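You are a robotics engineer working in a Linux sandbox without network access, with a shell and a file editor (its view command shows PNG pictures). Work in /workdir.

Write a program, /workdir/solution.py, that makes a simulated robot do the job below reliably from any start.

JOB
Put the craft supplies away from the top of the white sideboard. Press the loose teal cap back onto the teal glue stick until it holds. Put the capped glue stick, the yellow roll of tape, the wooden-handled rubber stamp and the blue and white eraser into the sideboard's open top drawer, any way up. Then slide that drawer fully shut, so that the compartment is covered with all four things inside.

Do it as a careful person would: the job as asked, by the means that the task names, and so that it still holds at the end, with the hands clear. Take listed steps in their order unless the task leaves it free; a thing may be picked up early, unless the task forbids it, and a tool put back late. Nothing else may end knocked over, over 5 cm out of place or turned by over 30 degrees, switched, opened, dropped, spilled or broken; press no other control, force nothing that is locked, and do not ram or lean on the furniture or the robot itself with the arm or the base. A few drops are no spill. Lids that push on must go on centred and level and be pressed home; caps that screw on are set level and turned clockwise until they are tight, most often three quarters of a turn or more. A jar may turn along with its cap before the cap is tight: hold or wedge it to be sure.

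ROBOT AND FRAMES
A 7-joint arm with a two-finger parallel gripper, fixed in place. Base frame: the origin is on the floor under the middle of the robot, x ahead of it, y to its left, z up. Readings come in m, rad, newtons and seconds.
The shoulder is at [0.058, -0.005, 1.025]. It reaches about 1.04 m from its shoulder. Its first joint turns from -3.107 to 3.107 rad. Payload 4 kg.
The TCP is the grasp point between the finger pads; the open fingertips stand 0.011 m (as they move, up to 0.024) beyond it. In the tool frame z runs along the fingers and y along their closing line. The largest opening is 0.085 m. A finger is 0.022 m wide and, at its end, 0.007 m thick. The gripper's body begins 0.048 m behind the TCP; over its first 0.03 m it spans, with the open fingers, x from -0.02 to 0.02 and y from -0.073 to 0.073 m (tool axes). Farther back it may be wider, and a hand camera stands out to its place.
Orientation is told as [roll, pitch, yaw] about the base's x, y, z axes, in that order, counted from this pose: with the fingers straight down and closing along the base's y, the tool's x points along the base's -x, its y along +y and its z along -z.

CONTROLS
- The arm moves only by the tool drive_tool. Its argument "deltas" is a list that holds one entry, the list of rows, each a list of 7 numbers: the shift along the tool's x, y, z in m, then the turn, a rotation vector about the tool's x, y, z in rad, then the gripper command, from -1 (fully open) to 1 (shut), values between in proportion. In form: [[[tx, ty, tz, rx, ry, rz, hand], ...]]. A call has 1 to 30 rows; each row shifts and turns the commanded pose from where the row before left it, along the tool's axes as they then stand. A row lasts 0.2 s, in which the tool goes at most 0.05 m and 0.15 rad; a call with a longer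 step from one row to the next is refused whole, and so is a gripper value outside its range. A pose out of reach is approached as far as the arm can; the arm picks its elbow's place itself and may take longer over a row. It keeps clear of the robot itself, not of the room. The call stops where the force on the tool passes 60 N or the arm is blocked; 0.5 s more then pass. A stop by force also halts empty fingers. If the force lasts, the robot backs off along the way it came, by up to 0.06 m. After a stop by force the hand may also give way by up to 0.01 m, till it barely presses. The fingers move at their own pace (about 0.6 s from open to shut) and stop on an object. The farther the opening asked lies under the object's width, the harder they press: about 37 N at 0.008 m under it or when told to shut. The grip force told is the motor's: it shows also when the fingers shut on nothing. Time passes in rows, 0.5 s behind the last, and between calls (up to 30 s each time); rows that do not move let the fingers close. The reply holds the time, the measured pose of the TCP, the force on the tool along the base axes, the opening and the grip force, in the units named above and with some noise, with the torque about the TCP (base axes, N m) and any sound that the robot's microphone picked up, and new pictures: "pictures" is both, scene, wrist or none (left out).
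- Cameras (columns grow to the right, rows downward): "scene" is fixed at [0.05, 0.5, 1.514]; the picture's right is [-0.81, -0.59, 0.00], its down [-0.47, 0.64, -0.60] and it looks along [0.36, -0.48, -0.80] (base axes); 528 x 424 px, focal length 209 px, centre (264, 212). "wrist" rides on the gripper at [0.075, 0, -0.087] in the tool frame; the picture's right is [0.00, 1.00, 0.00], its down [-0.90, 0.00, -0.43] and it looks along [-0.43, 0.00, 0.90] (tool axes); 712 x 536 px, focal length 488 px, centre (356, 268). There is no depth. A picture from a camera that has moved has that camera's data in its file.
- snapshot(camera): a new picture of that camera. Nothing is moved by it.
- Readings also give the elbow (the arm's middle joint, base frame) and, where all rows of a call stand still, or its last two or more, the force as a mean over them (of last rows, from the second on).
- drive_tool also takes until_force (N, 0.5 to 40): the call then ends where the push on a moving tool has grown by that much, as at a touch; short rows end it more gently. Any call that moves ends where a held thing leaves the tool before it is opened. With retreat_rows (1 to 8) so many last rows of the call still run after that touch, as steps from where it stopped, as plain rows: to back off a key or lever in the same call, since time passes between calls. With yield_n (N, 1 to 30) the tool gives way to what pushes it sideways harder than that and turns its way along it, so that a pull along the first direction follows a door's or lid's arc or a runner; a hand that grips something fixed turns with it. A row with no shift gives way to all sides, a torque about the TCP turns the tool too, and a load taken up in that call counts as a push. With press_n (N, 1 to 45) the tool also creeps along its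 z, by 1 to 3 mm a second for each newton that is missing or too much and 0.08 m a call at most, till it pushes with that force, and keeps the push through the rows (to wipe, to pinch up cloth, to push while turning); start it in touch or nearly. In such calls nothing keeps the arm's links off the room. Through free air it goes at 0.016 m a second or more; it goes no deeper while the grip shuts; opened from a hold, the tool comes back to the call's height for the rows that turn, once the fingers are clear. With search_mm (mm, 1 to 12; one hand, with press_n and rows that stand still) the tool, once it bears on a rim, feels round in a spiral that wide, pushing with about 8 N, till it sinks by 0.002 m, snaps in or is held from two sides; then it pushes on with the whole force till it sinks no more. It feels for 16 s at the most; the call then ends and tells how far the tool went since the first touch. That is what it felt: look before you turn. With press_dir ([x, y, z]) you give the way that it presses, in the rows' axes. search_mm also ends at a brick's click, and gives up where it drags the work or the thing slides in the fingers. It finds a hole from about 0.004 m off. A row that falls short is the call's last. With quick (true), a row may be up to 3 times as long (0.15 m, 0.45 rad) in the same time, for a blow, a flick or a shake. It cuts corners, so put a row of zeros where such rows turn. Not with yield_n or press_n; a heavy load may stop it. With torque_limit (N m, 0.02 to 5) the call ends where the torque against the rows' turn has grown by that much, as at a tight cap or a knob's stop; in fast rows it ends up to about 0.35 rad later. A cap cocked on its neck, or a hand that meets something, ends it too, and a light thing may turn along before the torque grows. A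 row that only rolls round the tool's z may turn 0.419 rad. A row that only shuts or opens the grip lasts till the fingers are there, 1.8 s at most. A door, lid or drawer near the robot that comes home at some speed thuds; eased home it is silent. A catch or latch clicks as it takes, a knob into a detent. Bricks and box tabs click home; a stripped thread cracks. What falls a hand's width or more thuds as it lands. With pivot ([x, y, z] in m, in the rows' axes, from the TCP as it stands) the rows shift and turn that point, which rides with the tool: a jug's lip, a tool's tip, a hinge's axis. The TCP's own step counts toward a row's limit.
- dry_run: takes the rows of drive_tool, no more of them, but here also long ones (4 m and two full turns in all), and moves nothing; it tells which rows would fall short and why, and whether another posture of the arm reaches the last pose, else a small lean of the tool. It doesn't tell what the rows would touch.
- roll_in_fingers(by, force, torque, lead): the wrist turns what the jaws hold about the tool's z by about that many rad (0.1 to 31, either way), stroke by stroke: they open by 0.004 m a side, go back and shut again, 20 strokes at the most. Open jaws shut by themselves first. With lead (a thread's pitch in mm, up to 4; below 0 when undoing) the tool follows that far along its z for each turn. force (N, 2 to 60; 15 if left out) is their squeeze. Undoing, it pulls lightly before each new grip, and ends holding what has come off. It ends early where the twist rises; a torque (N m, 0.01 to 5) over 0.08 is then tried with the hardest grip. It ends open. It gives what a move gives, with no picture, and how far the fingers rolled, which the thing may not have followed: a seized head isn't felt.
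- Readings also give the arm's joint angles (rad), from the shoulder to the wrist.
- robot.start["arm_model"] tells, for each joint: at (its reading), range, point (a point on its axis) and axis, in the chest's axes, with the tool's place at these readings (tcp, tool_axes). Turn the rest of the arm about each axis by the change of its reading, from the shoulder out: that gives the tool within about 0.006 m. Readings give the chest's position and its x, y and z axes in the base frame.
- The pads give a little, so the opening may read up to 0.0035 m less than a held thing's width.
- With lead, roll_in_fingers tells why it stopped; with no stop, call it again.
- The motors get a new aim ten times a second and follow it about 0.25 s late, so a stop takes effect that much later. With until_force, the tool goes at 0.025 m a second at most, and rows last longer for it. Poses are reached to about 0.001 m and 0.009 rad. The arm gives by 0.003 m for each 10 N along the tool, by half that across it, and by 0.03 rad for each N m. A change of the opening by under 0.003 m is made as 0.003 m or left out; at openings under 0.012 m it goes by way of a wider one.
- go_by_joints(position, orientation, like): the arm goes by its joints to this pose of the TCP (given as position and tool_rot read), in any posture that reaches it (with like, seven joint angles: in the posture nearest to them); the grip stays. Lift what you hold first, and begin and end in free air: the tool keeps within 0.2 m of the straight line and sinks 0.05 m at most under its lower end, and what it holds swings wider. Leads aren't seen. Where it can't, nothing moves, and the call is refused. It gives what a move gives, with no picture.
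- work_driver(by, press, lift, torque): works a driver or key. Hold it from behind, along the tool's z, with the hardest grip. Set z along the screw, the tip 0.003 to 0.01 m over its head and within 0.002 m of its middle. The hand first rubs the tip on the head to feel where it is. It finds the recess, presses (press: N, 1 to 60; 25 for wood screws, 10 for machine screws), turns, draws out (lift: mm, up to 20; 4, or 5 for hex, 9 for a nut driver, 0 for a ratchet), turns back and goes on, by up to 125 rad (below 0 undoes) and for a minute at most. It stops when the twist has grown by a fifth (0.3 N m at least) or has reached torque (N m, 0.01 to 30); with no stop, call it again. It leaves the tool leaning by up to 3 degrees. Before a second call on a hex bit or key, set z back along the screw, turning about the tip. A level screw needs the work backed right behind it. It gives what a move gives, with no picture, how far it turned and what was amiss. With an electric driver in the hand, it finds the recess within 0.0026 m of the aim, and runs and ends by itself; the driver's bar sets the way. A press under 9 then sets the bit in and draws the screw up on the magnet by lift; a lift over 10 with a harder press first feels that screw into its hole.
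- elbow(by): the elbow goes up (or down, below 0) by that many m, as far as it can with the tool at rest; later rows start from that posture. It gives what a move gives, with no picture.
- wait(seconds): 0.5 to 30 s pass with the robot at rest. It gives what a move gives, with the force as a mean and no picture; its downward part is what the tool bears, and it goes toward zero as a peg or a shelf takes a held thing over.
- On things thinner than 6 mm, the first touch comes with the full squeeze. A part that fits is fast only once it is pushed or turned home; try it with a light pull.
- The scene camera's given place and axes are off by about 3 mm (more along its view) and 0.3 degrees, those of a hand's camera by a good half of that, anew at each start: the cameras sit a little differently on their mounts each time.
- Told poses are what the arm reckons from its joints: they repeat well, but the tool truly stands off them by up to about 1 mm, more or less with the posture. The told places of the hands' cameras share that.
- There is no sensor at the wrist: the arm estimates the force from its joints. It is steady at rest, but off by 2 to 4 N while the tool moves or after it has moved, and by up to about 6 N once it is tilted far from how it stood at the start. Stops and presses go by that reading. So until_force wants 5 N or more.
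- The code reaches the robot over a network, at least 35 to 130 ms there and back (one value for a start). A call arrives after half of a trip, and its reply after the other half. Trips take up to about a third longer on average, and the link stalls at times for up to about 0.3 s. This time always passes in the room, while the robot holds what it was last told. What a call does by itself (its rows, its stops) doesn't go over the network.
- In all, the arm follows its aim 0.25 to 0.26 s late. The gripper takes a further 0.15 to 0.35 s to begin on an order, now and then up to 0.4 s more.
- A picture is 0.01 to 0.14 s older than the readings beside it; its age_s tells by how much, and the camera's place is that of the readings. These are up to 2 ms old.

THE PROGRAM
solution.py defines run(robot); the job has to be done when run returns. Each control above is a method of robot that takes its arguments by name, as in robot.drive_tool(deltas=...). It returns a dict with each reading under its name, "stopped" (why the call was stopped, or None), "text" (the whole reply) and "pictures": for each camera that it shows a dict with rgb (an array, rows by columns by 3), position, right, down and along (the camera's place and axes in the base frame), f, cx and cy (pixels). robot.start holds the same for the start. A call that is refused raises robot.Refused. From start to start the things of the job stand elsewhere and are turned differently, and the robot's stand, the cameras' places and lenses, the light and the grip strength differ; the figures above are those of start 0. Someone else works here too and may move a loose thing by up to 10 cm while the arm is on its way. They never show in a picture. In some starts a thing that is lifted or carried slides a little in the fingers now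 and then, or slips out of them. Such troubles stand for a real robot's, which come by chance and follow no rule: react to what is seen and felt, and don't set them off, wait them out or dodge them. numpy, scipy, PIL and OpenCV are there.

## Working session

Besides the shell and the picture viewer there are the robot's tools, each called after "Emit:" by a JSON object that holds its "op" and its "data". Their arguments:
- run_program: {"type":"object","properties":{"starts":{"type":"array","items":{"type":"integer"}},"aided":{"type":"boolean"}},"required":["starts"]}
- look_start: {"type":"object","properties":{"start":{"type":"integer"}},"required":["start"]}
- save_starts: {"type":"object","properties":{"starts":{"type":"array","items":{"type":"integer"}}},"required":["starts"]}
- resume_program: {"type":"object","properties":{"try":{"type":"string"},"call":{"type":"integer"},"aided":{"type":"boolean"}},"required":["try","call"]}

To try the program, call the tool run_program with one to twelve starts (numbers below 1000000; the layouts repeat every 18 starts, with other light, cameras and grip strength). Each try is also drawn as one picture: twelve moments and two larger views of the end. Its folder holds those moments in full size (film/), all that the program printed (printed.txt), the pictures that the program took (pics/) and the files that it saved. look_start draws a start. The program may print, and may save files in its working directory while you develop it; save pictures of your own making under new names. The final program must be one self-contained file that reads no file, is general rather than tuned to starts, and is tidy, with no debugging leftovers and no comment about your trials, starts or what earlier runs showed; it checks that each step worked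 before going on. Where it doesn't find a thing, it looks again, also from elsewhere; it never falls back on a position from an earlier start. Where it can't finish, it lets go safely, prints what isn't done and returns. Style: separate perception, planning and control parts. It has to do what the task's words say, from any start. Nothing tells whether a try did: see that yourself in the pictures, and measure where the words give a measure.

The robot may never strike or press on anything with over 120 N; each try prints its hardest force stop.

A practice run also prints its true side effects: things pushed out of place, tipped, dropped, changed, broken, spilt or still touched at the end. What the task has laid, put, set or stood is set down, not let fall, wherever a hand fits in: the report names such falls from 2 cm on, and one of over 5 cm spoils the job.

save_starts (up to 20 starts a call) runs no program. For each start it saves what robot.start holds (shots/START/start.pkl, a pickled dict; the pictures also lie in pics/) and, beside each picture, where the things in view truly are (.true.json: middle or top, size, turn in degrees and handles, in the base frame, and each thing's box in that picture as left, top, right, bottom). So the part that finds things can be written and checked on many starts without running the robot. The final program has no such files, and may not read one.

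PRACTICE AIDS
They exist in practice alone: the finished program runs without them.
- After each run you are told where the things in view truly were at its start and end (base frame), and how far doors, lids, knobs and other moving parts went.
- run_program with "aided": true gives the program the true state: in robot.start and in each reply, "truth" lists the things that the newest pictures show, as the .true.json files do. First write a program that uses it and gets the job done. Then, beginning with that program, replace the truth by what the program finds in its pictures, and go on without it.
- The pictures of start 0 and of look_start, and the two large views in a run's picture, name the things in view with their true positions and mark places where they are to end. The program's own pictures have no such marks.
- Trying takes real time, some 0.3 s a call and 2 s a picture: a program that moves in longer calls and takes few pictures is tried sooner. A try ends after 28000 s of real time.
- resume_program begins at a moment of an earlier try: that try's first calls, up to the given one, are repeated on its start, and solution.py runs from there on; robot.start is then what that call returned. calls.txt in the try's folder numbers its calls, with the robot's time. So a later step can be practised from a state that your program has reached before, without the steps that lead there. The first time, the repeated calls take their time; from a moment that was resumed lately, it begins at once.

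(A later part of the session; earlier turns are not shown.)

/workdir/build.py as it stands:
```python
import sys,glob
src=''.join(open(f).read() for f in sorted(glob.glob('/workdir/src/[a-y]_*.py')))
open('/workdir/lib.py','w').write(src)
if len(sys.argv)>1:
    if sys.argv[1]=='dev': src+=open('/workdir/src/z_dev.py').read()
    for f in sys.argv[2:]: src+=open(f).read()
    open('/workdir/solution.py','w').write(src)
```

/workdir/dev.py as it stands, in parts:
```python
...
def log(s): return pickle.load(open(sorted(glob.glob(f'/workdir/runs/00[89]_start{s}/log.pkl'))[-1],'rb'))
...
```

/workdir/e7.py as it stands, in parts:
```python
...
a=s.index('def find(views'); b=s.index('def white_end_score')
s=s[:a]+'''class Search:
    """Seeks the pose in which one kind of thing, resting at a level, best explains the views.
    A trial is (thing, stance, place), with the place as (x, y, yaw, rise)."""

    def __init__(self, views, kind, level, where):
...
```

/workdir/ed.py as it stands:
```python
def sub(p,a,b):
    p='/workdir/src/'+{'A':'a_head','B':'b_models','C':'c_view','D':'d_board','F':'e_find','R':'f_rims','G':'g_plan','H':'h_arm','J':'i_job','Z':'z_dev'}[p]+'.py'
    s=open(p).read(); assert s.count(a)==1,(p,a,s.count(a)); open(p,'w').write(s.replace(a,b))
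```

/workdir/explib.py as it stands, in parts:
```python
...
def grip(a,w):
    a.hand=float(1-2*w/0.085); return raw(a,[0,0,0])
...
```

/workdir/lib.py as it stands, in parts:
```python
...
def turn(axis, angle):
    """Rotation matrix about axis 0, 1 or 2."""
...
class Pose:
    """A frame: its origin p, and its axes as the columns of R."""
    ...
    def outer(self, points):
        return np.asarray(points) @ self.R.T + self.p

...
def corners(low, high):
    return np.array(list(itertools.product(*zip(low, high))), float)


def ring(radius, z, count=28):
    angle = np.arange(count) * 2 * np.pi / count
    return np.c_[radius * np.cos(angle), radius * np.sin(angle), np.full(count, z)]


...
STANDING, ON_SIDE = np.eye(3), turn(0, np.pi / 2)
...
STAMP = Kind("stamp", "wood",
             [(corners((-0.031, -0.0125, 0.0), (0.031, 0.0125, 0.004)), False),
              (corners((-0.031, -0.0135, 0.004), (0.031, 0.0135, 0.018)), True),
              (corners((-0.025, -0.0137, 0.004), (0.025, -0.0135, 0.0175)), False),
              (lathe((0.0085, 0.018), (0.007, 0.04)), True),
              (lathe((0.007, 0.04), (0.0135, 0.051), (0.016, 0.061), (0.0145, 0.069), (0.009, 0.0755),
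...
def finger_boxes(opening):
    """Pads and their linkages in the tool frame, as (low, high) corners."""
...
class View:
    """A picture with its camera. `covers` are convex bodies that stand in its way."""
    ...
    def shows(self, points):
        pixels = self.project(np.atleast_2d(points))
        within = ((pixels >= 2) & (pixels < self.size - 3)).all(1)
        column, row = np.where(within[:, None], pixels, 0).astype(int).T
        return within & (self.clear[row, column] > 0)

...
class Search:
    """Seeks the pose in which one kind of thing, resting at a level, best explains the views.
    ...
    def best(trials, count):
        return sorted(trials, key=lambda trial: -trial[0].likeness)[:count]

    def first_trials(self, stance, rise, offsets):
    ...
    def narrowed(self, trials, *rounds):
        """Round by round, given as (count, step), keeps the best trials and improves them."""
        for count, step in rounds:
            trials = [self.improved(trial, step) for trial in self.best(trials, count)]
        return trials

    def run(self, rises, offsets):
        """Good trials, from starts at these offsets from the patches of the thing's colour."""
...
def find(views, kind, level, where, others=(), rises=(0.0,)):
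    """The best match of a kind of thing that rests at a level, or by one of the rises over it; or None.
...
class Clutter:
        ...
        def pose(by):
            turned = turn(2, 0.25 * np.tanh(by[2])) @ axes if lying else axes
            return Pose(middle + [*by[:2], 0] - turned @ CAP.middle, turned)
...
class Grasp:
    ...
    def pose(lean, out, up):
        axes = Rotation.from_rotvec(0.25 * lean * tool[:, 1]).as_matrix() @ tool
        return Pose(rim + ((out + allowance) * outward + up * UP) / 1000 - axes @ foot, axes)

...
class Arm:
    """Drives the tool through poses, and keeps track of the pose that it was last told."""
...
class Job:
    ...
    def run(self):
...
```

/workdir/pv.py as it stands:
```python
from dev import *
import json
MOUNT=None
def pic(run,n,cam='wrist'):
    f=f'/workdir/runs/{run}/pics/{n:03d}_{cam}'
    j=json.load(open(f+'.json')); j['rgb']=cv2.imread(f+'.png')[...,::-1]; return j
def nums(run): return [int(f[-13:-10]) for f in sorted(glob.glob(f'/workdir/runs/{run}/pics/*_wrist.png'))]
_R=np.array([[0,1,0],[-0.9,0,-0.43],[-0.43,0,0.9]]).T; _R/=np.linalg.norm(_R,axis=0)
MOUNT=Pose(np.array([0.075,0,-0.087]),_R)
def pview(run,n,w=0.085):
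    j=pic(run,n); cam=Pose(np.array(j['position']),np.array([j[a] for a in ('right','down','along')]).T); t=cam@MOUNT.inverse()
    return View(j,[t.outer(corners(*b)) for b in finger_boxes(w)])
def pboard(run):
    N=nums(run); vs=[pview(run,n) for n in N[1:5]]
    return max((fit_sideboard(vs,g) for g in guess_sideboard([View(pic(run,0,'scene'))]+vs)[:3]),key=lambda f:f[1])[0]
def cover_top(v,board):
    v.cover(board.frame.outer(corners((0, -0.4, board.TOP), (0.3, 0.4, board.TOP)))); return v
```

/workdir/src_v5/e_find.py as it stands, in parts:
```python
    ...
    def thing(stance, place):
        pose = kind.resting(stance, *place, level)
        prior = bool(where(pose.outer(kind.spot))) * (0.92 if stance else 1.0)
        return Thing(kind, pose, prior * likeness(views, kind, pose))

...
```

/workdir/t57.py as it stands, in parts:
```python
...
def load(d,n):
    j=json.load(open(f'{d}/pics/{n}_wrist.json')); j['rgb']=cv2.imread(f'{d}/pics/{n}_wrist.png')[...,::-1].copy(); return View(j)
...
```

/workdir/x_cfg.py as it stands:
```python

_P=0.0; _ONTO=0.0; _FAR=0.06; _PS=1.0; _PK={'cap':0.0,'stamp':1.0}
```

```bash
cd /workdir && python - <<'E'
from ed import sub
sub('C','''"wood": (-0.93, 0.18, 0.27)''','''"wood": (-0.88, 0.145, 0.27)''')
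sub('B','''             [(axes, 2 * np.pi) for axes in (STANDING, turn(0, 1.52), turn(0, -1.52), turn(1, 1.9))],''','''             [(turn(axis, angle), 2 * np.pi)     # standing, on either side, on end, or with its knob propped up
              for axis, angle in ((0, 0.0), (0, 1.52), (0, -1.52), (1, 1.9), (0, 1.17), (0, -1.17))],''')
sub('G','''        level = max(thing.foot, point[2] - 0.008) if thing.rise else thing.foot     # keep off what holds it up
''','''        below = 0.008 if thing.rise else np.inf if thing.upright else max(grip.width / 2, 0.012)
        level = max(thing.foot, point[2] - below)       # keep off what may hold it up
''')
E
python build.py; cat > t65.py <<'E'
from pv import *
import pickle
for d in sorted(glob.glob('runs/05[5689]_start*'))[int(sys.argv[1])::2]:
    L=pickle.load(open(d+'/log.pkl','rb')); cnt=0
    for i,(n,r) in enumerate(L):
        t=[t for t in r.get('truth',[]) if t['name']=='rubber stamp']
        if not t or t[0]['tilt']<40 or 'wrist' not in r['pictures'] or r['grip_width']<.05: continue
        t=t[0]; c=np.array(t['centre']); w=r['pictures']['wrist']
        if np.linalg.norm(c-w['position'])>.27 or cnt>2: continue
        tool=Pose(np.array(r['position']),Rotation.from_euler('xyz',r['tool_rot']).as_matrix()@Arm.AT_REST)
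        v=View(w,[tool.outer(corners(*b)) for b in finger_boxes(r['grip_width'])]); cnt+=1
        S=Search([v],STAMP,0.8 if c[2]>.7 else .576,lambda p:np.linalg.norm(p-c)<.13)
        T=[]
        for st in range(6): T+=S.best(S.narrowed(S.first_trials(st,0.,np.zeros((1,3))),(5,.006),(2,.0025),(2,.0012),(1,.0005)),1)
        print(d[5:],i,t['tilt'],np.round([x[0].likeness for x in T],2),flush=True)
E
(timeout 560 python t65.py 0 > o0.txt 2>&1 &); timeout 560 python t65.py 1 > o1.txt 2>&1; sleep 15; cat o0.txt o1.txt | cut -c1-200
```

```text
056_start11 47 89 [0.52 0.49 0.63 0.57 0.46 0.66]
056_start11 48 89 [0.48 0.49 0.63 0.62 0.46 0.67]
056_start11 49 89 [0.51 0.53 0.43 0.59 0.67 0.67]
056_start17 16 108 []
056_start17 26 108 [0.66 0.49 0.62 0.83 0.44 0.55]
056_start17 28 108 [0.42 0.39 0.53 0.74 0.39 0.42]
058_start53 15 89 [0.56 0.47 0.58 0.42 0.51 0.53]
058_start53 16 89 [0.06 0.06 0.08 0.09 0.05 0.06]
058_start53 26 89 [0.49 0.5  0.47 0.58 0.47 0.6 ]
059_start8 53 89 [0.48 0.5  0.48 0.59 0.46 0.67]
059_start8 61 89 [0.48 0.49 0.43 0.6  0.46 0.68]
059_start8 62 89 [0.55 0.5  0.39 0.38 0.31 0.31]
055_start5 74 89 [0.63 0.61 0.76 0.63 0.54 0.64]
055_start5 75 89 [0.61 0.66 0.81 0.52 0.58 0.67]
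056_start14 51 89 [0.62 0.48 0.79 0.69 0.47 0.59]
056_start14 52 89 [0.59 0.59 0.79 0.65 0.46 0.57]
056_start14 55 89 [0.49 0.51 0.66 0.74 0.49 0.62]
058_start28 145 89 [0.29 0.36 0.25 0.2  0.47 0.48]
058_start28 146 89 [0.25 0.35 0.25 0.19 0.24 0.29]
058_start46 69 89 [0.44 0.5  0.43 0.62 0.47 0.69]
058_start46 70 89 [0.51 0.13 0.19 0.42 0.3  0.35]
```

```bash
cd /workdir && python - <<'E'
from ed import sub
sub('F','''    if all(thing.likeness < enough + 0.1 for thing, _, _ in trials):    # its patch may have run into a neighbour's
        trials += search.run(rises, ring(0.3 * kind.span, 0.0, 6))
''','''    if all(stance or thing.likeness < enough + 0.1 for thing, stance, _ in search.best(trials, 1)):
        trials += search.run(rises, ring(0.3 * kind.span, 0.0, 6))      # the patch may not be about its middle
''')
E
python build.py; cat > t65.py <<'E'
from pv import *
import pickle,time
for d in sorted(glob.glob('runs/05[5689]_start*'))[int(sys.argv[1])::2]:
    L=pickle.load(open(d+'/log.pkl','rb')); cnt=0
    for i,(n,r) in enumerate(L):
        t=[t for t in r.get('truth',[]) if t['name']=='rubber stamp']
        if not t or t[0]['tilt']<40 or 'wrist' not in r['pictures'] or r['grip_width']<.05: continue
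        t=t[0]; c=np.array(t['centre']); w=r['pictures']['wrist']
        if np.linalg.norm(c-w['position'])>.27 or cnt>3: continue
        tool=Pose(np.array(r['position']),Rotation.from_euler('xyz',r['tool_rot']).as_matrix()@Arm.AT_REST)
        v=View(w,[tool.outer(corners(*b)) for b in finger_boxes(r['grip_width'])]); cnt+=1; t0=time.time()
        f=find([v],STAMP,0.8 if c[2]>.7 else .576,lambda p:np.linalg.norm(p-c)<.13)
        print(d[5:],i,t['tilt'],f and (round(f.likeness,2),round(np.degrees(np.arccos(f.pose.R[2,2]))),np.round((f.pose.outer([0,0,.061])-t['handles'][0])*1e3)),'shown',v.shows(c+corners([-.03]*3,[.03]*3)).mean(),round(time.time()-t0),'s',flush=True)
E
(timeout 560 python t65.py 0 > o0.txt 2>&1 &); timeout 560 python t65.py 1 > o1.txt 2>&1; sleep 25; cat o0.txt o1.txt | cut -c1-200
```

```text
056_start11 47 89 (0.8, 87, array([0., 4., 1.])) shown 1.0 1 s
056_start11 48 89 (0.79, 87, array([-0.,  4.,  1.])) shown 1.0 1 s
056_start11 49 89 (0.67, 67, array([ 2.,  8., 19.])) shown 1.0 1 s
056_start11 50 89 (0.8, 87, array([-0.,  3.,  1.])) shown 1.0 1 s
056_start17 16 108 None shown 0.0 0 s
056_start17 26 108 (0.83, 109, array([-0.,  4.,  0.])) shown 1.0 1 s
056_start17 28 108 (0.74, 109, array([-0.,  3.,  0.])) shown 1.0 1 s
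056_start17 29 108 (0.7, 109, array([-2.,  3.,  0.])) shown 0.75 0 s
058_start53 15 89 None shown 0.875 1 s
058_start53 16 89 None shown 0.375 0 s
058_start53 26 89 None shown 1.0 1 s
058_start53 30 89 None shown 0.375 1 s
059_start8 53 89 (0.81, 87, array([-1.,  1.,  1.])) shown 1.0 1 s
059_start8 61 89 (0.81, 87, array([-1.,  1.,  1.])) shown 1.0 1 s
059_start8 62 89 (0.68, 67, array([-9.,  4., 19.])) shown 0.75 0 s
055_start5 74 89 (0.76, 87, array([ 0., -1.,  0.])) shown 1.0 1 s
055_start5 75 89 (0.81, 87, array([-1., -0.,  0.])) shown 0.75 0 s
056_start14 51 89 (0.79, 87, array([ 3., -3.,  0.])) shown 1.0 1 s
056_start14 52 89 (0.79, 87, array([ 4., -3.,  0.])) shown 1.0 1 s
056_start14 55 89 (0.74, 109, array([-0., -1.,  1.])) shown 1.0 1 s
056_start14 56 89 (0.77, 87, array([ 0., -1.,  2.])) shown 0.75 1 s
058_start28 145 89 (0.79, 87, array([1., 2., 2.])) shown 0.75 0 s
058_start28 146 89 (0.76, 87, array([1., 2., 2.])) shown 0.625 0 s
058_start46 69 89 (0.82, 87, array([-1.,  1.,  1.])) shown 1.0 1 s
058_start46 70 89 None shown 0.5 1 s
```

```bash
cd /workdir && python - <<'E'
from ed import sub
sub('F','''        trials += search.run(rises, ring(0.3 * kind.span, 0.0, 6))      # the patch may not be about its middle
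''','''        around = np.vstack([ring(0.17 * kind.span, 0.0, 6), ring(0.3 * kind.span, 0.0, 12)])
        trials += search.run(rises, around)     # the patch may not be about its middle
''')
E
python build.py; (timeout 560 python t65.py 0 > o0.txt 2>&1 &); timeout 560 python t65.py 1 > o1.txt 2>&1; sleep 25; cat o0.txt o1.txt | cut -c1-200; python - <<'E'
import pickle,numpy as np,cv2
L=pickle.load(open('/workdir/runs/058_start53/log.pkl','rb'))
ims=[]
for i in (15,26):
    im=L[i][1]['pictures']['wrist']['rgb'][...,::-1].astype(np.float32); im=np.clip(im*235/np.percentile(im,97),0,255).astype(np.uint8); ims.append(im)
cv2.imwrite('/workdir/v/a.png',np.hstack(ims))
E
```

```text
056_start11 47 89 (0.8, 87, array([-1.,  3.,  1.])) shown 1.0 2 s
056_start11 48 89 (0.8, 87, array([-1.,  4.,  1.])) shown 1.0 2 s
056_start11 49 89 (0.84, 87, array([-1.,  2.,  1.])) shown 1.0 1 s
056_start11 50 89 (0.81, 87, array([-1.,  4.,  1.])) shown 1.0 1 s
056_start17 16 108 None shown 0.0 0 s
056_start17 26 108 (0.83, 109, array([1., 3., 0.])) shown 1.0 1 s
056_start17 28 108 (0.74, 109, array([-0.,  3.,  0.])) shown 1.0 1 s
056_start17 29 108 (0.7, 109, array([-2.,  3.,  0.])) shown 0.75 1 s
058_start53 15 89 (0.79, 87, array([-6., -1.,  1.])) shown 0.875 1 s
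058_start53 16 89 None shown 0.375 1 s
058_start53 26 89 (0.75, 87, array([-4.,  1.,  1.])) shown 1.0 1 s
058_start53 30 89 None shown 0.375 1 s
059_start8 53 89 (0.81, 87, array([-1.,  1.,  1.])) shown 1.0 1 s
059_start8 61 89 (0.81, 87, array([-1.,  1.,  1.])) shown 1.0 1 s
059_start8 62 89 (0.68, 67, array([-9.,  5., 19.])) shown 0.75 1 s
055_start5 74 89 (0.76, 87, array([ 0., -1.,  0.])) shown 1.0 1 s
055_start5 75 89 (0.81, 87, array([-1., -0.,  0.])) shown 0.75 1 s
056_start14 51 89 (0.79, 87, array([ 4., -4.,  0.])) shown 1.0 1 s
056_start14 52 89 (0.79, 87, array([ 4., -3.,  0.])) shown 1.0 1 s
056_start14 55 89 (0.78, 87, array([-0., -1.,  2.])) shown 1.0 1 s
056_start14 56 89 (0.77, 87, array([ 0., -1.,  2.])) shown 0.75 1 s
058_start28 145 89 (0.79, 87, array([1., 2., 2.])) shown 0.75 1 s
058_start28 146 89 (0.76, 87, array([1., 2., 2.])) shown 0.625 1 s
058_start46 69 89 (0.82, 87, array([-0.,  0.,  1.])) shown 1.0 1 s
058_start46 70 89 (0.75, 67, array([-11.,  -3.,  19.])) shown 0.5 1 s
```

View /workdir/v/a.png

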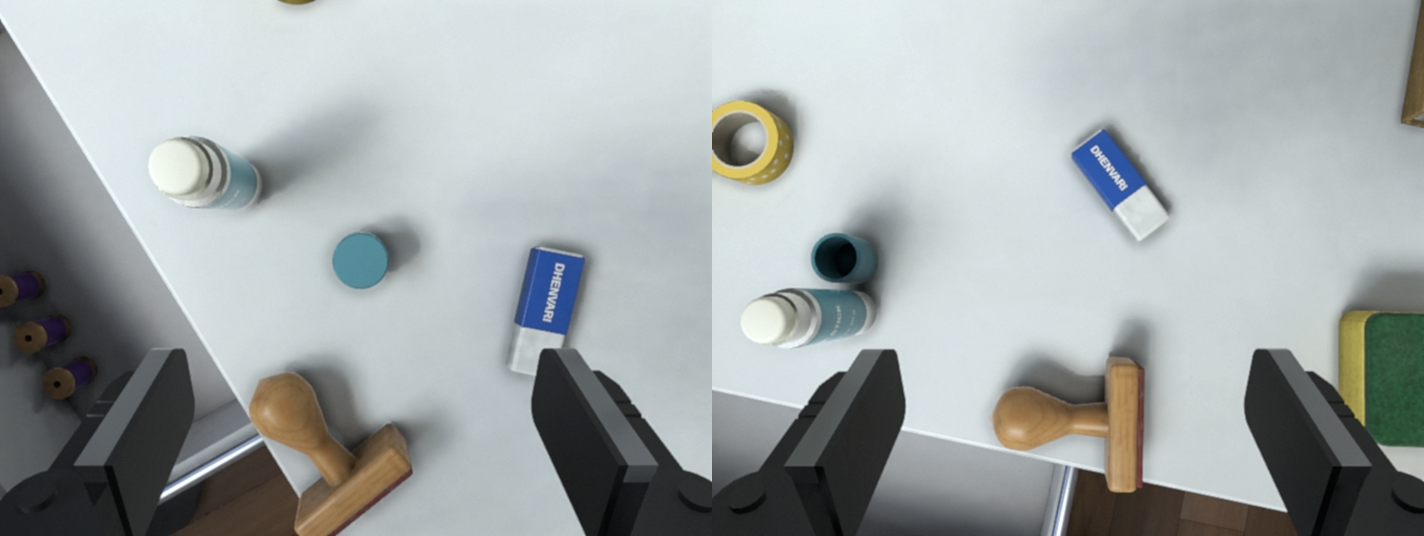

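```bash
cd /workdir && printf "\n_P=0.2; _ONTO=0.15; _FAR=0.06; _PS=0.0; _PK={'stamp':0.8,'open glue stick':0.0,'glue stick':0.0}\n" > x_cfg.py; python build.py dev x_cfg.py x_rand.py && python -c "import solution" && echo ok
```

```text
ok
```

Emit:
{"op": "run_program", "data": {"starts": [3,7,17,21,25,29,34,53], "aided": true}}

```text
start 3: the program ran to its end; ended at 588 s after 233 calls; force stops 0; side effects: none; picture: runs/060_start3/film.png
truly, at the start (base frame, m): glue stick middle [0.63, 0.351, 0.842], turned -23.0 degrees; washi tape roll middle [0.77, 0.376, 0.807], turned -82.0 degrees; top sideboard drawer inside top [0.53, 0.42, 0.576], turned -90.0 degrees; rubber stamp middle [0.694, 0.161, 0.839], turned -135.0 degrees; eraser middle [0.893, 0.21, 0.806], turned 80.0 degrees; top sideboard drawer middle [0.468, 0.42, 0.628], slid to 0.28 (shut 0.0, open 0.348)
truly, at the end (base frame, m): top sideboard drawer middle [0.748, 0.42, 0.628], slid to -0.0 (shut 0.0, open 0.348); kitchen scale middle [0.777, 0.69, 0.809], turned -90.0 degrees; sponge middle [0.678, 0.04, 0.816]; measuring jug middle [0.946, 0.48, 0.872], turned -60.0 degrees; art brush middle [0.951, 0.293, 0.924], turned 94.0 degrees
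truly, parts that move: top sideboard drawer slides from 0 (shut) to 348 (open) mm: 280 at the start, -0 to 280 on the way, -0 at the end; kitchen scale tare button slides from 0 (shut) to 2 (open) mm: -0 at the start, -0 to -0 on the way, -0 at the end; water mister trigger turns from 0 (shut) to 20 (open) degrees: -0 at the start, -0 to -0 on the way, -0 at the end; Advent journal cover turns from 0 (shut) to 175 (open) degrees: -0 at the start, -0 to -0 on the way, -0 at the end; book press platen slides from 0 (shut) to 56 (open) mm: 0 at the start, 0 to 0 on the way, 0 at the end; middle sideboard drawer slides from 0 (shut) to 348 (open) mm: 0 at the start, 0 to 0 on the way, 0 at the end; left sideboard door turns from 0 (shut) to 108 (open) degrees: 0 at the start, 0 to 0 on the way, 0 at the end
DROP cap  [ 0.13 -0.02  0.91]
Trying again: the cap slipped out of the fingers.
DROP tape  [ 0.13 -0.01  0.86]
Trying again: the tape slipped out of the fingers.
DROP stamp  [ 0.1  -0.25  0.89]
Trying again: the stamp slipped out of the fingers.
All done.

start 7: the program ran to its end; ended at 500 s after 169 calls; force stops 0; side effects: none; picture: runs/060_start7/film.png
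truly, at the start (base frame, m): glue stick middle [0.443, 0.526, 0.842], turned 44.0 degrees; washi tape roll middle [0.53, 0.638, 0.807], turned 44.0 degrees; top sideboard drawer inside top [0.431, 0.389, 0.576], turned -45.0 degrees; rubber stamp middle [0.841, 0.319, 0.839], turned 99.0 degrees; eraser middle [0.563, 0.373, 0.806], turned 60.0 degrees; top sideboard drawer middle [0.388, 0.345, 0.628], slid to 0.28 (shut 0.0, open 0.348)
truly, at the end (base frame, m): top sideboard drawer middle [0.586, 0.543, 0.628], slid to 0.0 (shut 0.0, open 0.348); kitchen scale middle [0.436, 0.776, 0.809], turned -45.0 degrees
truly, parts that move: top sideboard drawer slides from 0 (shut) to 348 (open) mm: 280 at the start, -0 to 280 on the way, 0 at the end; kitchen scale tare button slides from 0 (shut) to 2 (open) mm: -0 at the start, -0 to -0 on the way, -0 at the end; Advent journal cover turns from 0 (shut) to 175 (open) degrees: -0 at the start, -0 to -0 on the way, -0 at the end; middle sideboard drawer slides from 0 (shut) to 348 (open) mm: 0 at the start, 0 to 0 on the way, 0 at the end; book press crank turns from 0 (shut) to 2520 (open) degrees: 0.1 at the start, 0.1 to 0.1 on the way, 0.1 at the end; right sideboard door turns from 0 (shut) to 108 (open) degrees: 0 at the start, 0 to 0 on the way, 0 at the end
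Trying again: the cap slipped out of the fingers.
DROP stamp onto eraser [ 0.02 -0.11  0.87]
DROP stamp  [ 0.02 -0.09  0.91]
Trying again: the stamp slipped out of the fingers.
All done.

start 17: the program ran to its end; ended at 657 s after 229 calls; force stops 0; side effects: stamp was dropped, not set down; picture: runs/060_start17/film.png
truly, at the start (base frame, m): glue stick middle [0.203, -0.696, 0.842], turned -122.0 degrees; washi tape roll middle [0.279, -0.775, 0.807], turned -92.0 degrees; top sideboard drawer inside top [0.27, -0.58, 0.576], turned 180.0 degrees; rubber stamp middle [0.099, -0.679, 0.839], turned 92.0 degrees; top sideboard drawer middle [0.27, -0.518, 0.628], slid to 0.28 (shut 0.0, open 0.348)
truly, at the end (base frame, m): top sideboard drawer middle [0.27, -0.798, 0.628], slid to -0.0 (shut 0.0, open 0.348); kitchen scale tare button middle [0.377, -0.712, 0.819], slid to -0.0 (shut 0.0, open 0.002); kitchen scale middle [0.432, -0.798, 0.809], turned 180.0 degrees; measuring jug middle [0.221, -0.968, 0.872], turned -150.0 degrees; sponge middle [-0.11, -0.728, 0.816]
truly, parts that move: top sideboard drawer slides from 0 (shut) to 348 (open) mm: 280 at the start, -0 to 280 on the way, -0 at the end; kitchen scale tare button slides from 0 (shut) to 2 (open) mm: -0 at the start, -0 to -0 on the way, -0 at the end; book press crank turns from 0 (shut) to 2520 (open) degrees: 0.1 at the start, 0.1 to 0.1 on the way, 0.1 at the end; book press platen slides from 0 (shut) to 56 (open) mm: 0 at the start, 0 to 0 on the way, 0 at the end; Advent journal cover turns from 0 (shut) to 175 (open) degrees: -0 at the start, -0 to -0 on the way, -0 at the end; left sideboard door turns from 0 (shut) to 108 (open) degrees: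 0 at the start, 0 to 0 on the way, 0 at the end
DROP stamp  [ 0.04 -0.17  0.87]
Trying again: the stamp slipped out of the fingers.
DROP cap  [ 0.03 -0.1   0.86]
Trying again: the cap slipped out of the fingers.
Trying again: the fingers did not close on the eraser as they should.
DROP eraser  [ 0.19 -0.19  0.84]
Trying again: the eraser slipped out of the fingers.
All done.

start 21: the program ran to its end; ended at 560 s after 225 calls; force stops 0; side effects: none; picture: runs/060_start21/film.png
truly, at the start (base frame, m): glue stick middle [0.63, 0.351, 0.842], turned -23.0 degrees; washi tape roll middle [0.77, 0.376, 0.807], turned -82.0 degrees; top sideboard drawer inside top [0.53, 0.42, 0.576], turned -90.0 degrees; rubber stamp middle [0.694, 0.161, 0.839], turned -135.0 degrees; eraser middle [0.893, 0.21, 0.806], turned 80.0 degrees; top sideboard drawer middle [0.468, 0.42, 0.628], slid to 0.28 (shut 0.0, open 0.348)
truly, at the end (base frame, m): top sideboard drawer middle [0.748, 0.42, 0.628], slid to -0.0 (shut 0.0, open 0.348); kitchen scale middle [0.777, 0.69, 0.809], turned -90.0 degrees; sponge middle [0.678, 0.04, 0.816]; measuring jug middle [0.946, 0.48, 0.872], turned -60.0 degrees; art brush middle [0.951, 0.293, 0.924], turned 94.0 degrees
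truly, parts that move: top sideboard drawer slides from 0 (shut) to 348 (open) mm: 280 at the start, -0 to 280 on the way, -0 at the end; kitchen scale tare button slides from 0 (shut) to 2 (open) mm: -0 at the start, -0 to -0 on the way, -0 at the end; water mister trigger turns from 0 (shut) to 20 (open) degrees: -0 at the start, -0 to -0 on the way, -0 at the end; Advent journal cover turns from 0 (shut) to 175 (open) degrees: -0 at the start, -0 to -0 on the way, -0 at the end; book press platen slides from 0 (shut) to 56 (open) mm: 0 at the start, 0 to 0 on the way, 0 at the end; book press crank turns from 0 (shut) to 2520 (open) degrees: 0.1 at the start, 0.1 to 0.1 on the way, 0.1 at the end; left sideboard door turns from 0 (shut) to 108 (open) degrees: 0 at the start, 0 to 0 on the way, 0 at the end
DROP cap  [ 0.11 -0.04  0.96]
Trying again: the cap slipped out of the fingers.
Trying again: the cap is not upright.
DROP stamp  [ 0.08 -0.24  0.88]
Trying again: the stamp slipped out of the fingers.
All done.

start 25: the program ran to its end; ended at 509 s after 187 calls; force stops 0; side effects: none; picture: runs/060_start25/film.png
truly, at the start (base frame, m): glue stick middle [0.443, 0.526, 0.842], turned 44.0 degrees; washi tape roll middle [0.53, 0.638, 0.807], turned 44.0 degrees; top sideboard drawer inside top [0.431, 0.388, 0.576], turned -45.0 degrees; rubber stamp middle [0.841, 0.319, 0.839], turned 99.0 degrees; eraser middle [0.563, 0.373, 0.806], turned 60.0 degrees; top sideboard drawer middle [0.388, 0.345, 0.628], slid to 0.28 (shut 0.0, open 0.348)
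truly, at the end (base frame, m): top sideboard drawer middle [0.586, 0.543, 0.628], slid to -0.0 (shut 0.0, open 0.348); kitchen scale tare button middle [0.415, 0.676, 0.819], slid to -0.0 (shut 0.0, open 0.002); kitchen scale middle [0.436, 0.776, 0.809], turned -45.0 degrees
truly, parts that move: top sideboard drawer slides from 0 (shut) to 348 (open) mm: 280 at the start, -0 to 280 on the way, -0 at the end; kitchen scale tare button slides from 0 (shut) to 2 (open) mm: -0 at the start, -0 to -0 on the way, -0 at the end; Advent journal cover turns from 0 (shut) to 175 (open) degrees: -0 at the start, -0 to -0 on the way, -0 at the end; middle sideboard drawer slides from 0 (shut) to 348 (open) mm: 0 at the start, 0 to 0 on the way, 0 at the end; book press crank turns from 0 (shut) to 2520 (open) degrees: 0.1 at the start, 0.1 to 0.1 on the way, 0.1 at the end; desk lamp switch slides from 0 (shut) to 2 (open) mm: -0 at the start, -0 to -0 on the way, -0 at the end; right sideboard door turns from 0 (shut) to 108 (open) degrees: 0 at the start, 0 to 0 on the way, 0 at the end; left sideboard door turns from 0 (shut) to 108 (open) degrees: 0 at the start, 0 to 0 on the way, 0 at the end
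DROP cap  [ 0.15 -0.02  0.84]
Trying again: the cap slipped out of the fingers.
DROP stamp  [ 0.19 -0.34  0.91]
Trying again: the stamp slipped out of the fingers.
All done.

start 29: the program ran to its end; ended at 373 s after 138 calls; force stops 0; side effects: none; picture: runs/060_start29/film.png
truly, at the start (base frame, m): glue stick middle [0.822, 0.006, 0.842], turned -35.0 degrees; washi tape roll middle [0.737, -0.074, 0.807], turned 36.0 degrees; top sideboard drawer inside top [0.58, -0.18, 0.576], turned -90.0 degrees; rubber stamp middle [0.67, -0.364, 0.839], turned 8.0 degrees; eraser middle [0.721, -0.211, 0.806], turned -64.0 degrees; top sideboard drawer middle [0.518, -0.18, 0.628], slid to 0.28 (shut 0.0, open 0.348); glue stick cap middle [0.73, -0.134, 0.812], turned 0.0 degrees
truly, at the end (base frame, m): top sideboard drawer middle [0.798, -0.18, 0.628], slid to -0.0 (shut 0.0, open 0.348); sponge middle [0.728, -0.56, 0.816]; tall glass middle [0.986, -0.256, 0.875], turned 0.0 degrees; art brush middle [1.0, -0.239, 0.926], turned 50.0 degrees
truly, parts that move: top sideboard drawer slides from 0 (shut) to 348 (open) mm: 280 at the start, -0 to 280 on the way, -0 at the end; kitchen scale tare button slides from 0 (shut) to 2 (open) mm: -0 at the start, -0 to -0 on the way, -0 at the end; Advent journal cover turns from 0 (shut) to 175 (open) degrees: -0 at the start, -0 to -0 on the way, -0 at the end; middle sideboard drawer slides from 0 (shut) to 348 (open) mm: 0 at the start, 0 to 0 on the way, 0 at the end; book press crank turns from 0 (shut) to 2520 (open) degrees: 0.1 at the start, 0.1 to 0.1 on the way, 0.1 at the end; book press platen slides from 0 (shut) to 56 (open) mm: 0 at the start, 0 to 0 on the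 way, 0 at the end; left sideboard door turns from 0 (shut) to 108 (open) degrees: 0 at the start, 0 to 0 on the way, 0 at the end
DROP cap  [0.13 0.1  0.86]
Trying again: the cap slipped out of the fingers.
All done.

start 34: the program ran to its end; ended at 653 s after 212 calls; force stops 0; side effects: none; picture: runs/060_start34/film.png
truly, at the start (base frame, m): glue stick middle [0.807, 0.119, 0.842], turned 118.0 degrees; washi tape roll middle [0.784, 0.202, 0.807], turned -48.0 degrees; top sideboard drawer inside top [0.58, 0.07, 0.576], turned -90.0 degrees; rubber stamp middle [0.672, 0.019, 0.839], turned 180.0 degrees; eraser middle [0.808, -0.076, 0.806], turned -132.0 degrees; top sideboard drawer middle [0.518, 0.07, 0.628], slid to 0.28 (shut 0.0, open 0.348); sponge middle [0.728, -0.31, 0.816]
truly, at the end (base frame, m): glue stick middle [0.807, 0.119, 0.842], turned 118.0 degrees; washi tape roll middle [0.771, 0.169, 0.807], turned -44.0 degrees; top sideboard drawer inside top [0.58, 0.07, 0.576], turned -90.0 degrees; rubber stamp middle [0.672, 0.019, 0.839], turned 180.0 degrees; eraser middle [0.808, -0.076, 0.806], turned -132.0 degrees; top sideboard drawer middle [0.518, 0.07, 0.628], slid to 0.28 (shut 0.0, open 0.348); glue stick cap middle [0.77, 0.166, 0.821], turned 22.0 degrees; kitchen scale middle [0.854, 0.34, 0.809], turned -90.0 degrees; measuring jug middle [1.024, 0.13, 0.872], turned -60.0 degrees; water mister middle [1.064, 0.34, 0.912], turned -90.0 degrees; water mister trigger middle [1.064, 0.371, 0.98], turned to -0.0 degrees (shut 0.0, open 20.0); art brush middle [1.057, -0.055, 0.926], turned 50.0 degrees; tall glass middle [1.043, -0.072, 0.875], turned 0.0 degrees
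truly, parts that move: top sideboard drawer slides from 0 (shut) to 348 (open) mm: 280 at the start, 280 to 280 on the way, 280 at the end; kitchen scale tare button slides from 0 (shut) to 2 (open) mm: -0 at the start, -0 to -0 on the way, -0 at the end; Advent journal cover turns from 0 (shut) to 175 (open) degrees: -0 at the start, -0 to -0 on the way, -0 at the end; water mister trigger turns from 0 (shut) to 20 (open) degrees: -0 at the start, -0 to -0 on the way, -0 at the end; book press platen slides from 0 (shut) to 56 (open) mm: 0 at the start, 0 to 0 on the way, 0 at the end; book press crank turns from 0 (shut) to 2520 (open) degrees: 0.1 at the start, 0.1 to 0.1 on the way, 0.1 at the end; middle sideboard drawer slides from 0 (shut) to 348 (open) mm: 0 at the start, 0 to 0 on the way, 0 at the end
DROP cap onto tape [0.14 0.13 0.83]
DROP cap  [0.14 0.14 0.89]
Trying again: the cap slipped out of the fingers.
Trying again: the fingers did not close on the cap as they should.
Trying again: the fingers did not close on the cap as they should.
Trying again: the fingers did not close on the cap as they should.
Trying again: the fingers did not close on the cap as they should.
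Trying again: the fingers did not close on the cap as they should.
Trying again: the fingers did not close on the cap as they should.
Giving up: the fingers did not close on the cap as they should.
Not done: the cap is not on the glue stick; the glue stick is not in the drawer; the tape is not in the drawer; the stamp is not in the drawer; the eraser is not in the drawer; the drawer is not shut.

start 53: the program ran to its end; ended at 680 s after 264 calls; force stops 0; side effects: none; picture: runs/060_start53/film.png
truly, at the start (base frame, m): glue stick middle [0.203, -0.696, 0.842], turned -122.0 degrees; top sideboard drawer inside top [0.27, -0.58, 0.576], turned 180.0 degrees; rubber stamp middle [0.099, -0.679, 0.839], turned 92.0 degrees; top sideboard drawer middle [0.27, -0.518, 0.628], slid to 0.28 (shut 0.0, open 0.348)
truly, at the end (base frame, m): top sideboard drawer middle [0.27, -0.798, 0.628], slid to -0.0 (shut 0.0, open 0.348); kitchen scale tare button middle [0.377, -0.712, 0.819], slid to -0.0 (shut 0.0, open 0.002); kitchen scale middle [0.432, -0.798, 0.809], turned 180.0 degrees; measuring jug middle [0.221, -0.968, 0.872], turned -150.0 degrees
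truly, parts that move: top sideboard drawer slides from 0 (shut) to 348 (open) mm: 280 at the start, -0 to 280 on the way, -0 at the end; kitchen scale tare button slides from 0 (shut) to 2 (open) mm: -0 at the start, -0 to -0 on the way, -0 at the end; book press crank turns from 0 (shut) to 2520 (open) degrees: 0.1 at the start, 0.1 to 0.1 on the way, 0.1 at the end; book press platen slides from 0 (shut) to 56 (open) mm: 0 at the start, 0 to 0 on the way, 0 at the end; Advent journal cover turns from 0 (shut) to 175 (open) degrees: -0 at the start, -0 to -0 on the way, -0 at the end
DROP stamp  [ 0.05 -0.19  0.86]
DROP cap  [ 0.03 -0.11  0.86]
Trying again: the cap slipped out of the fingers.
DROP eraser  [ 0.13 -0.17  0.84]
Trying again: the eraser slipped out of the fingers.
All done.
```

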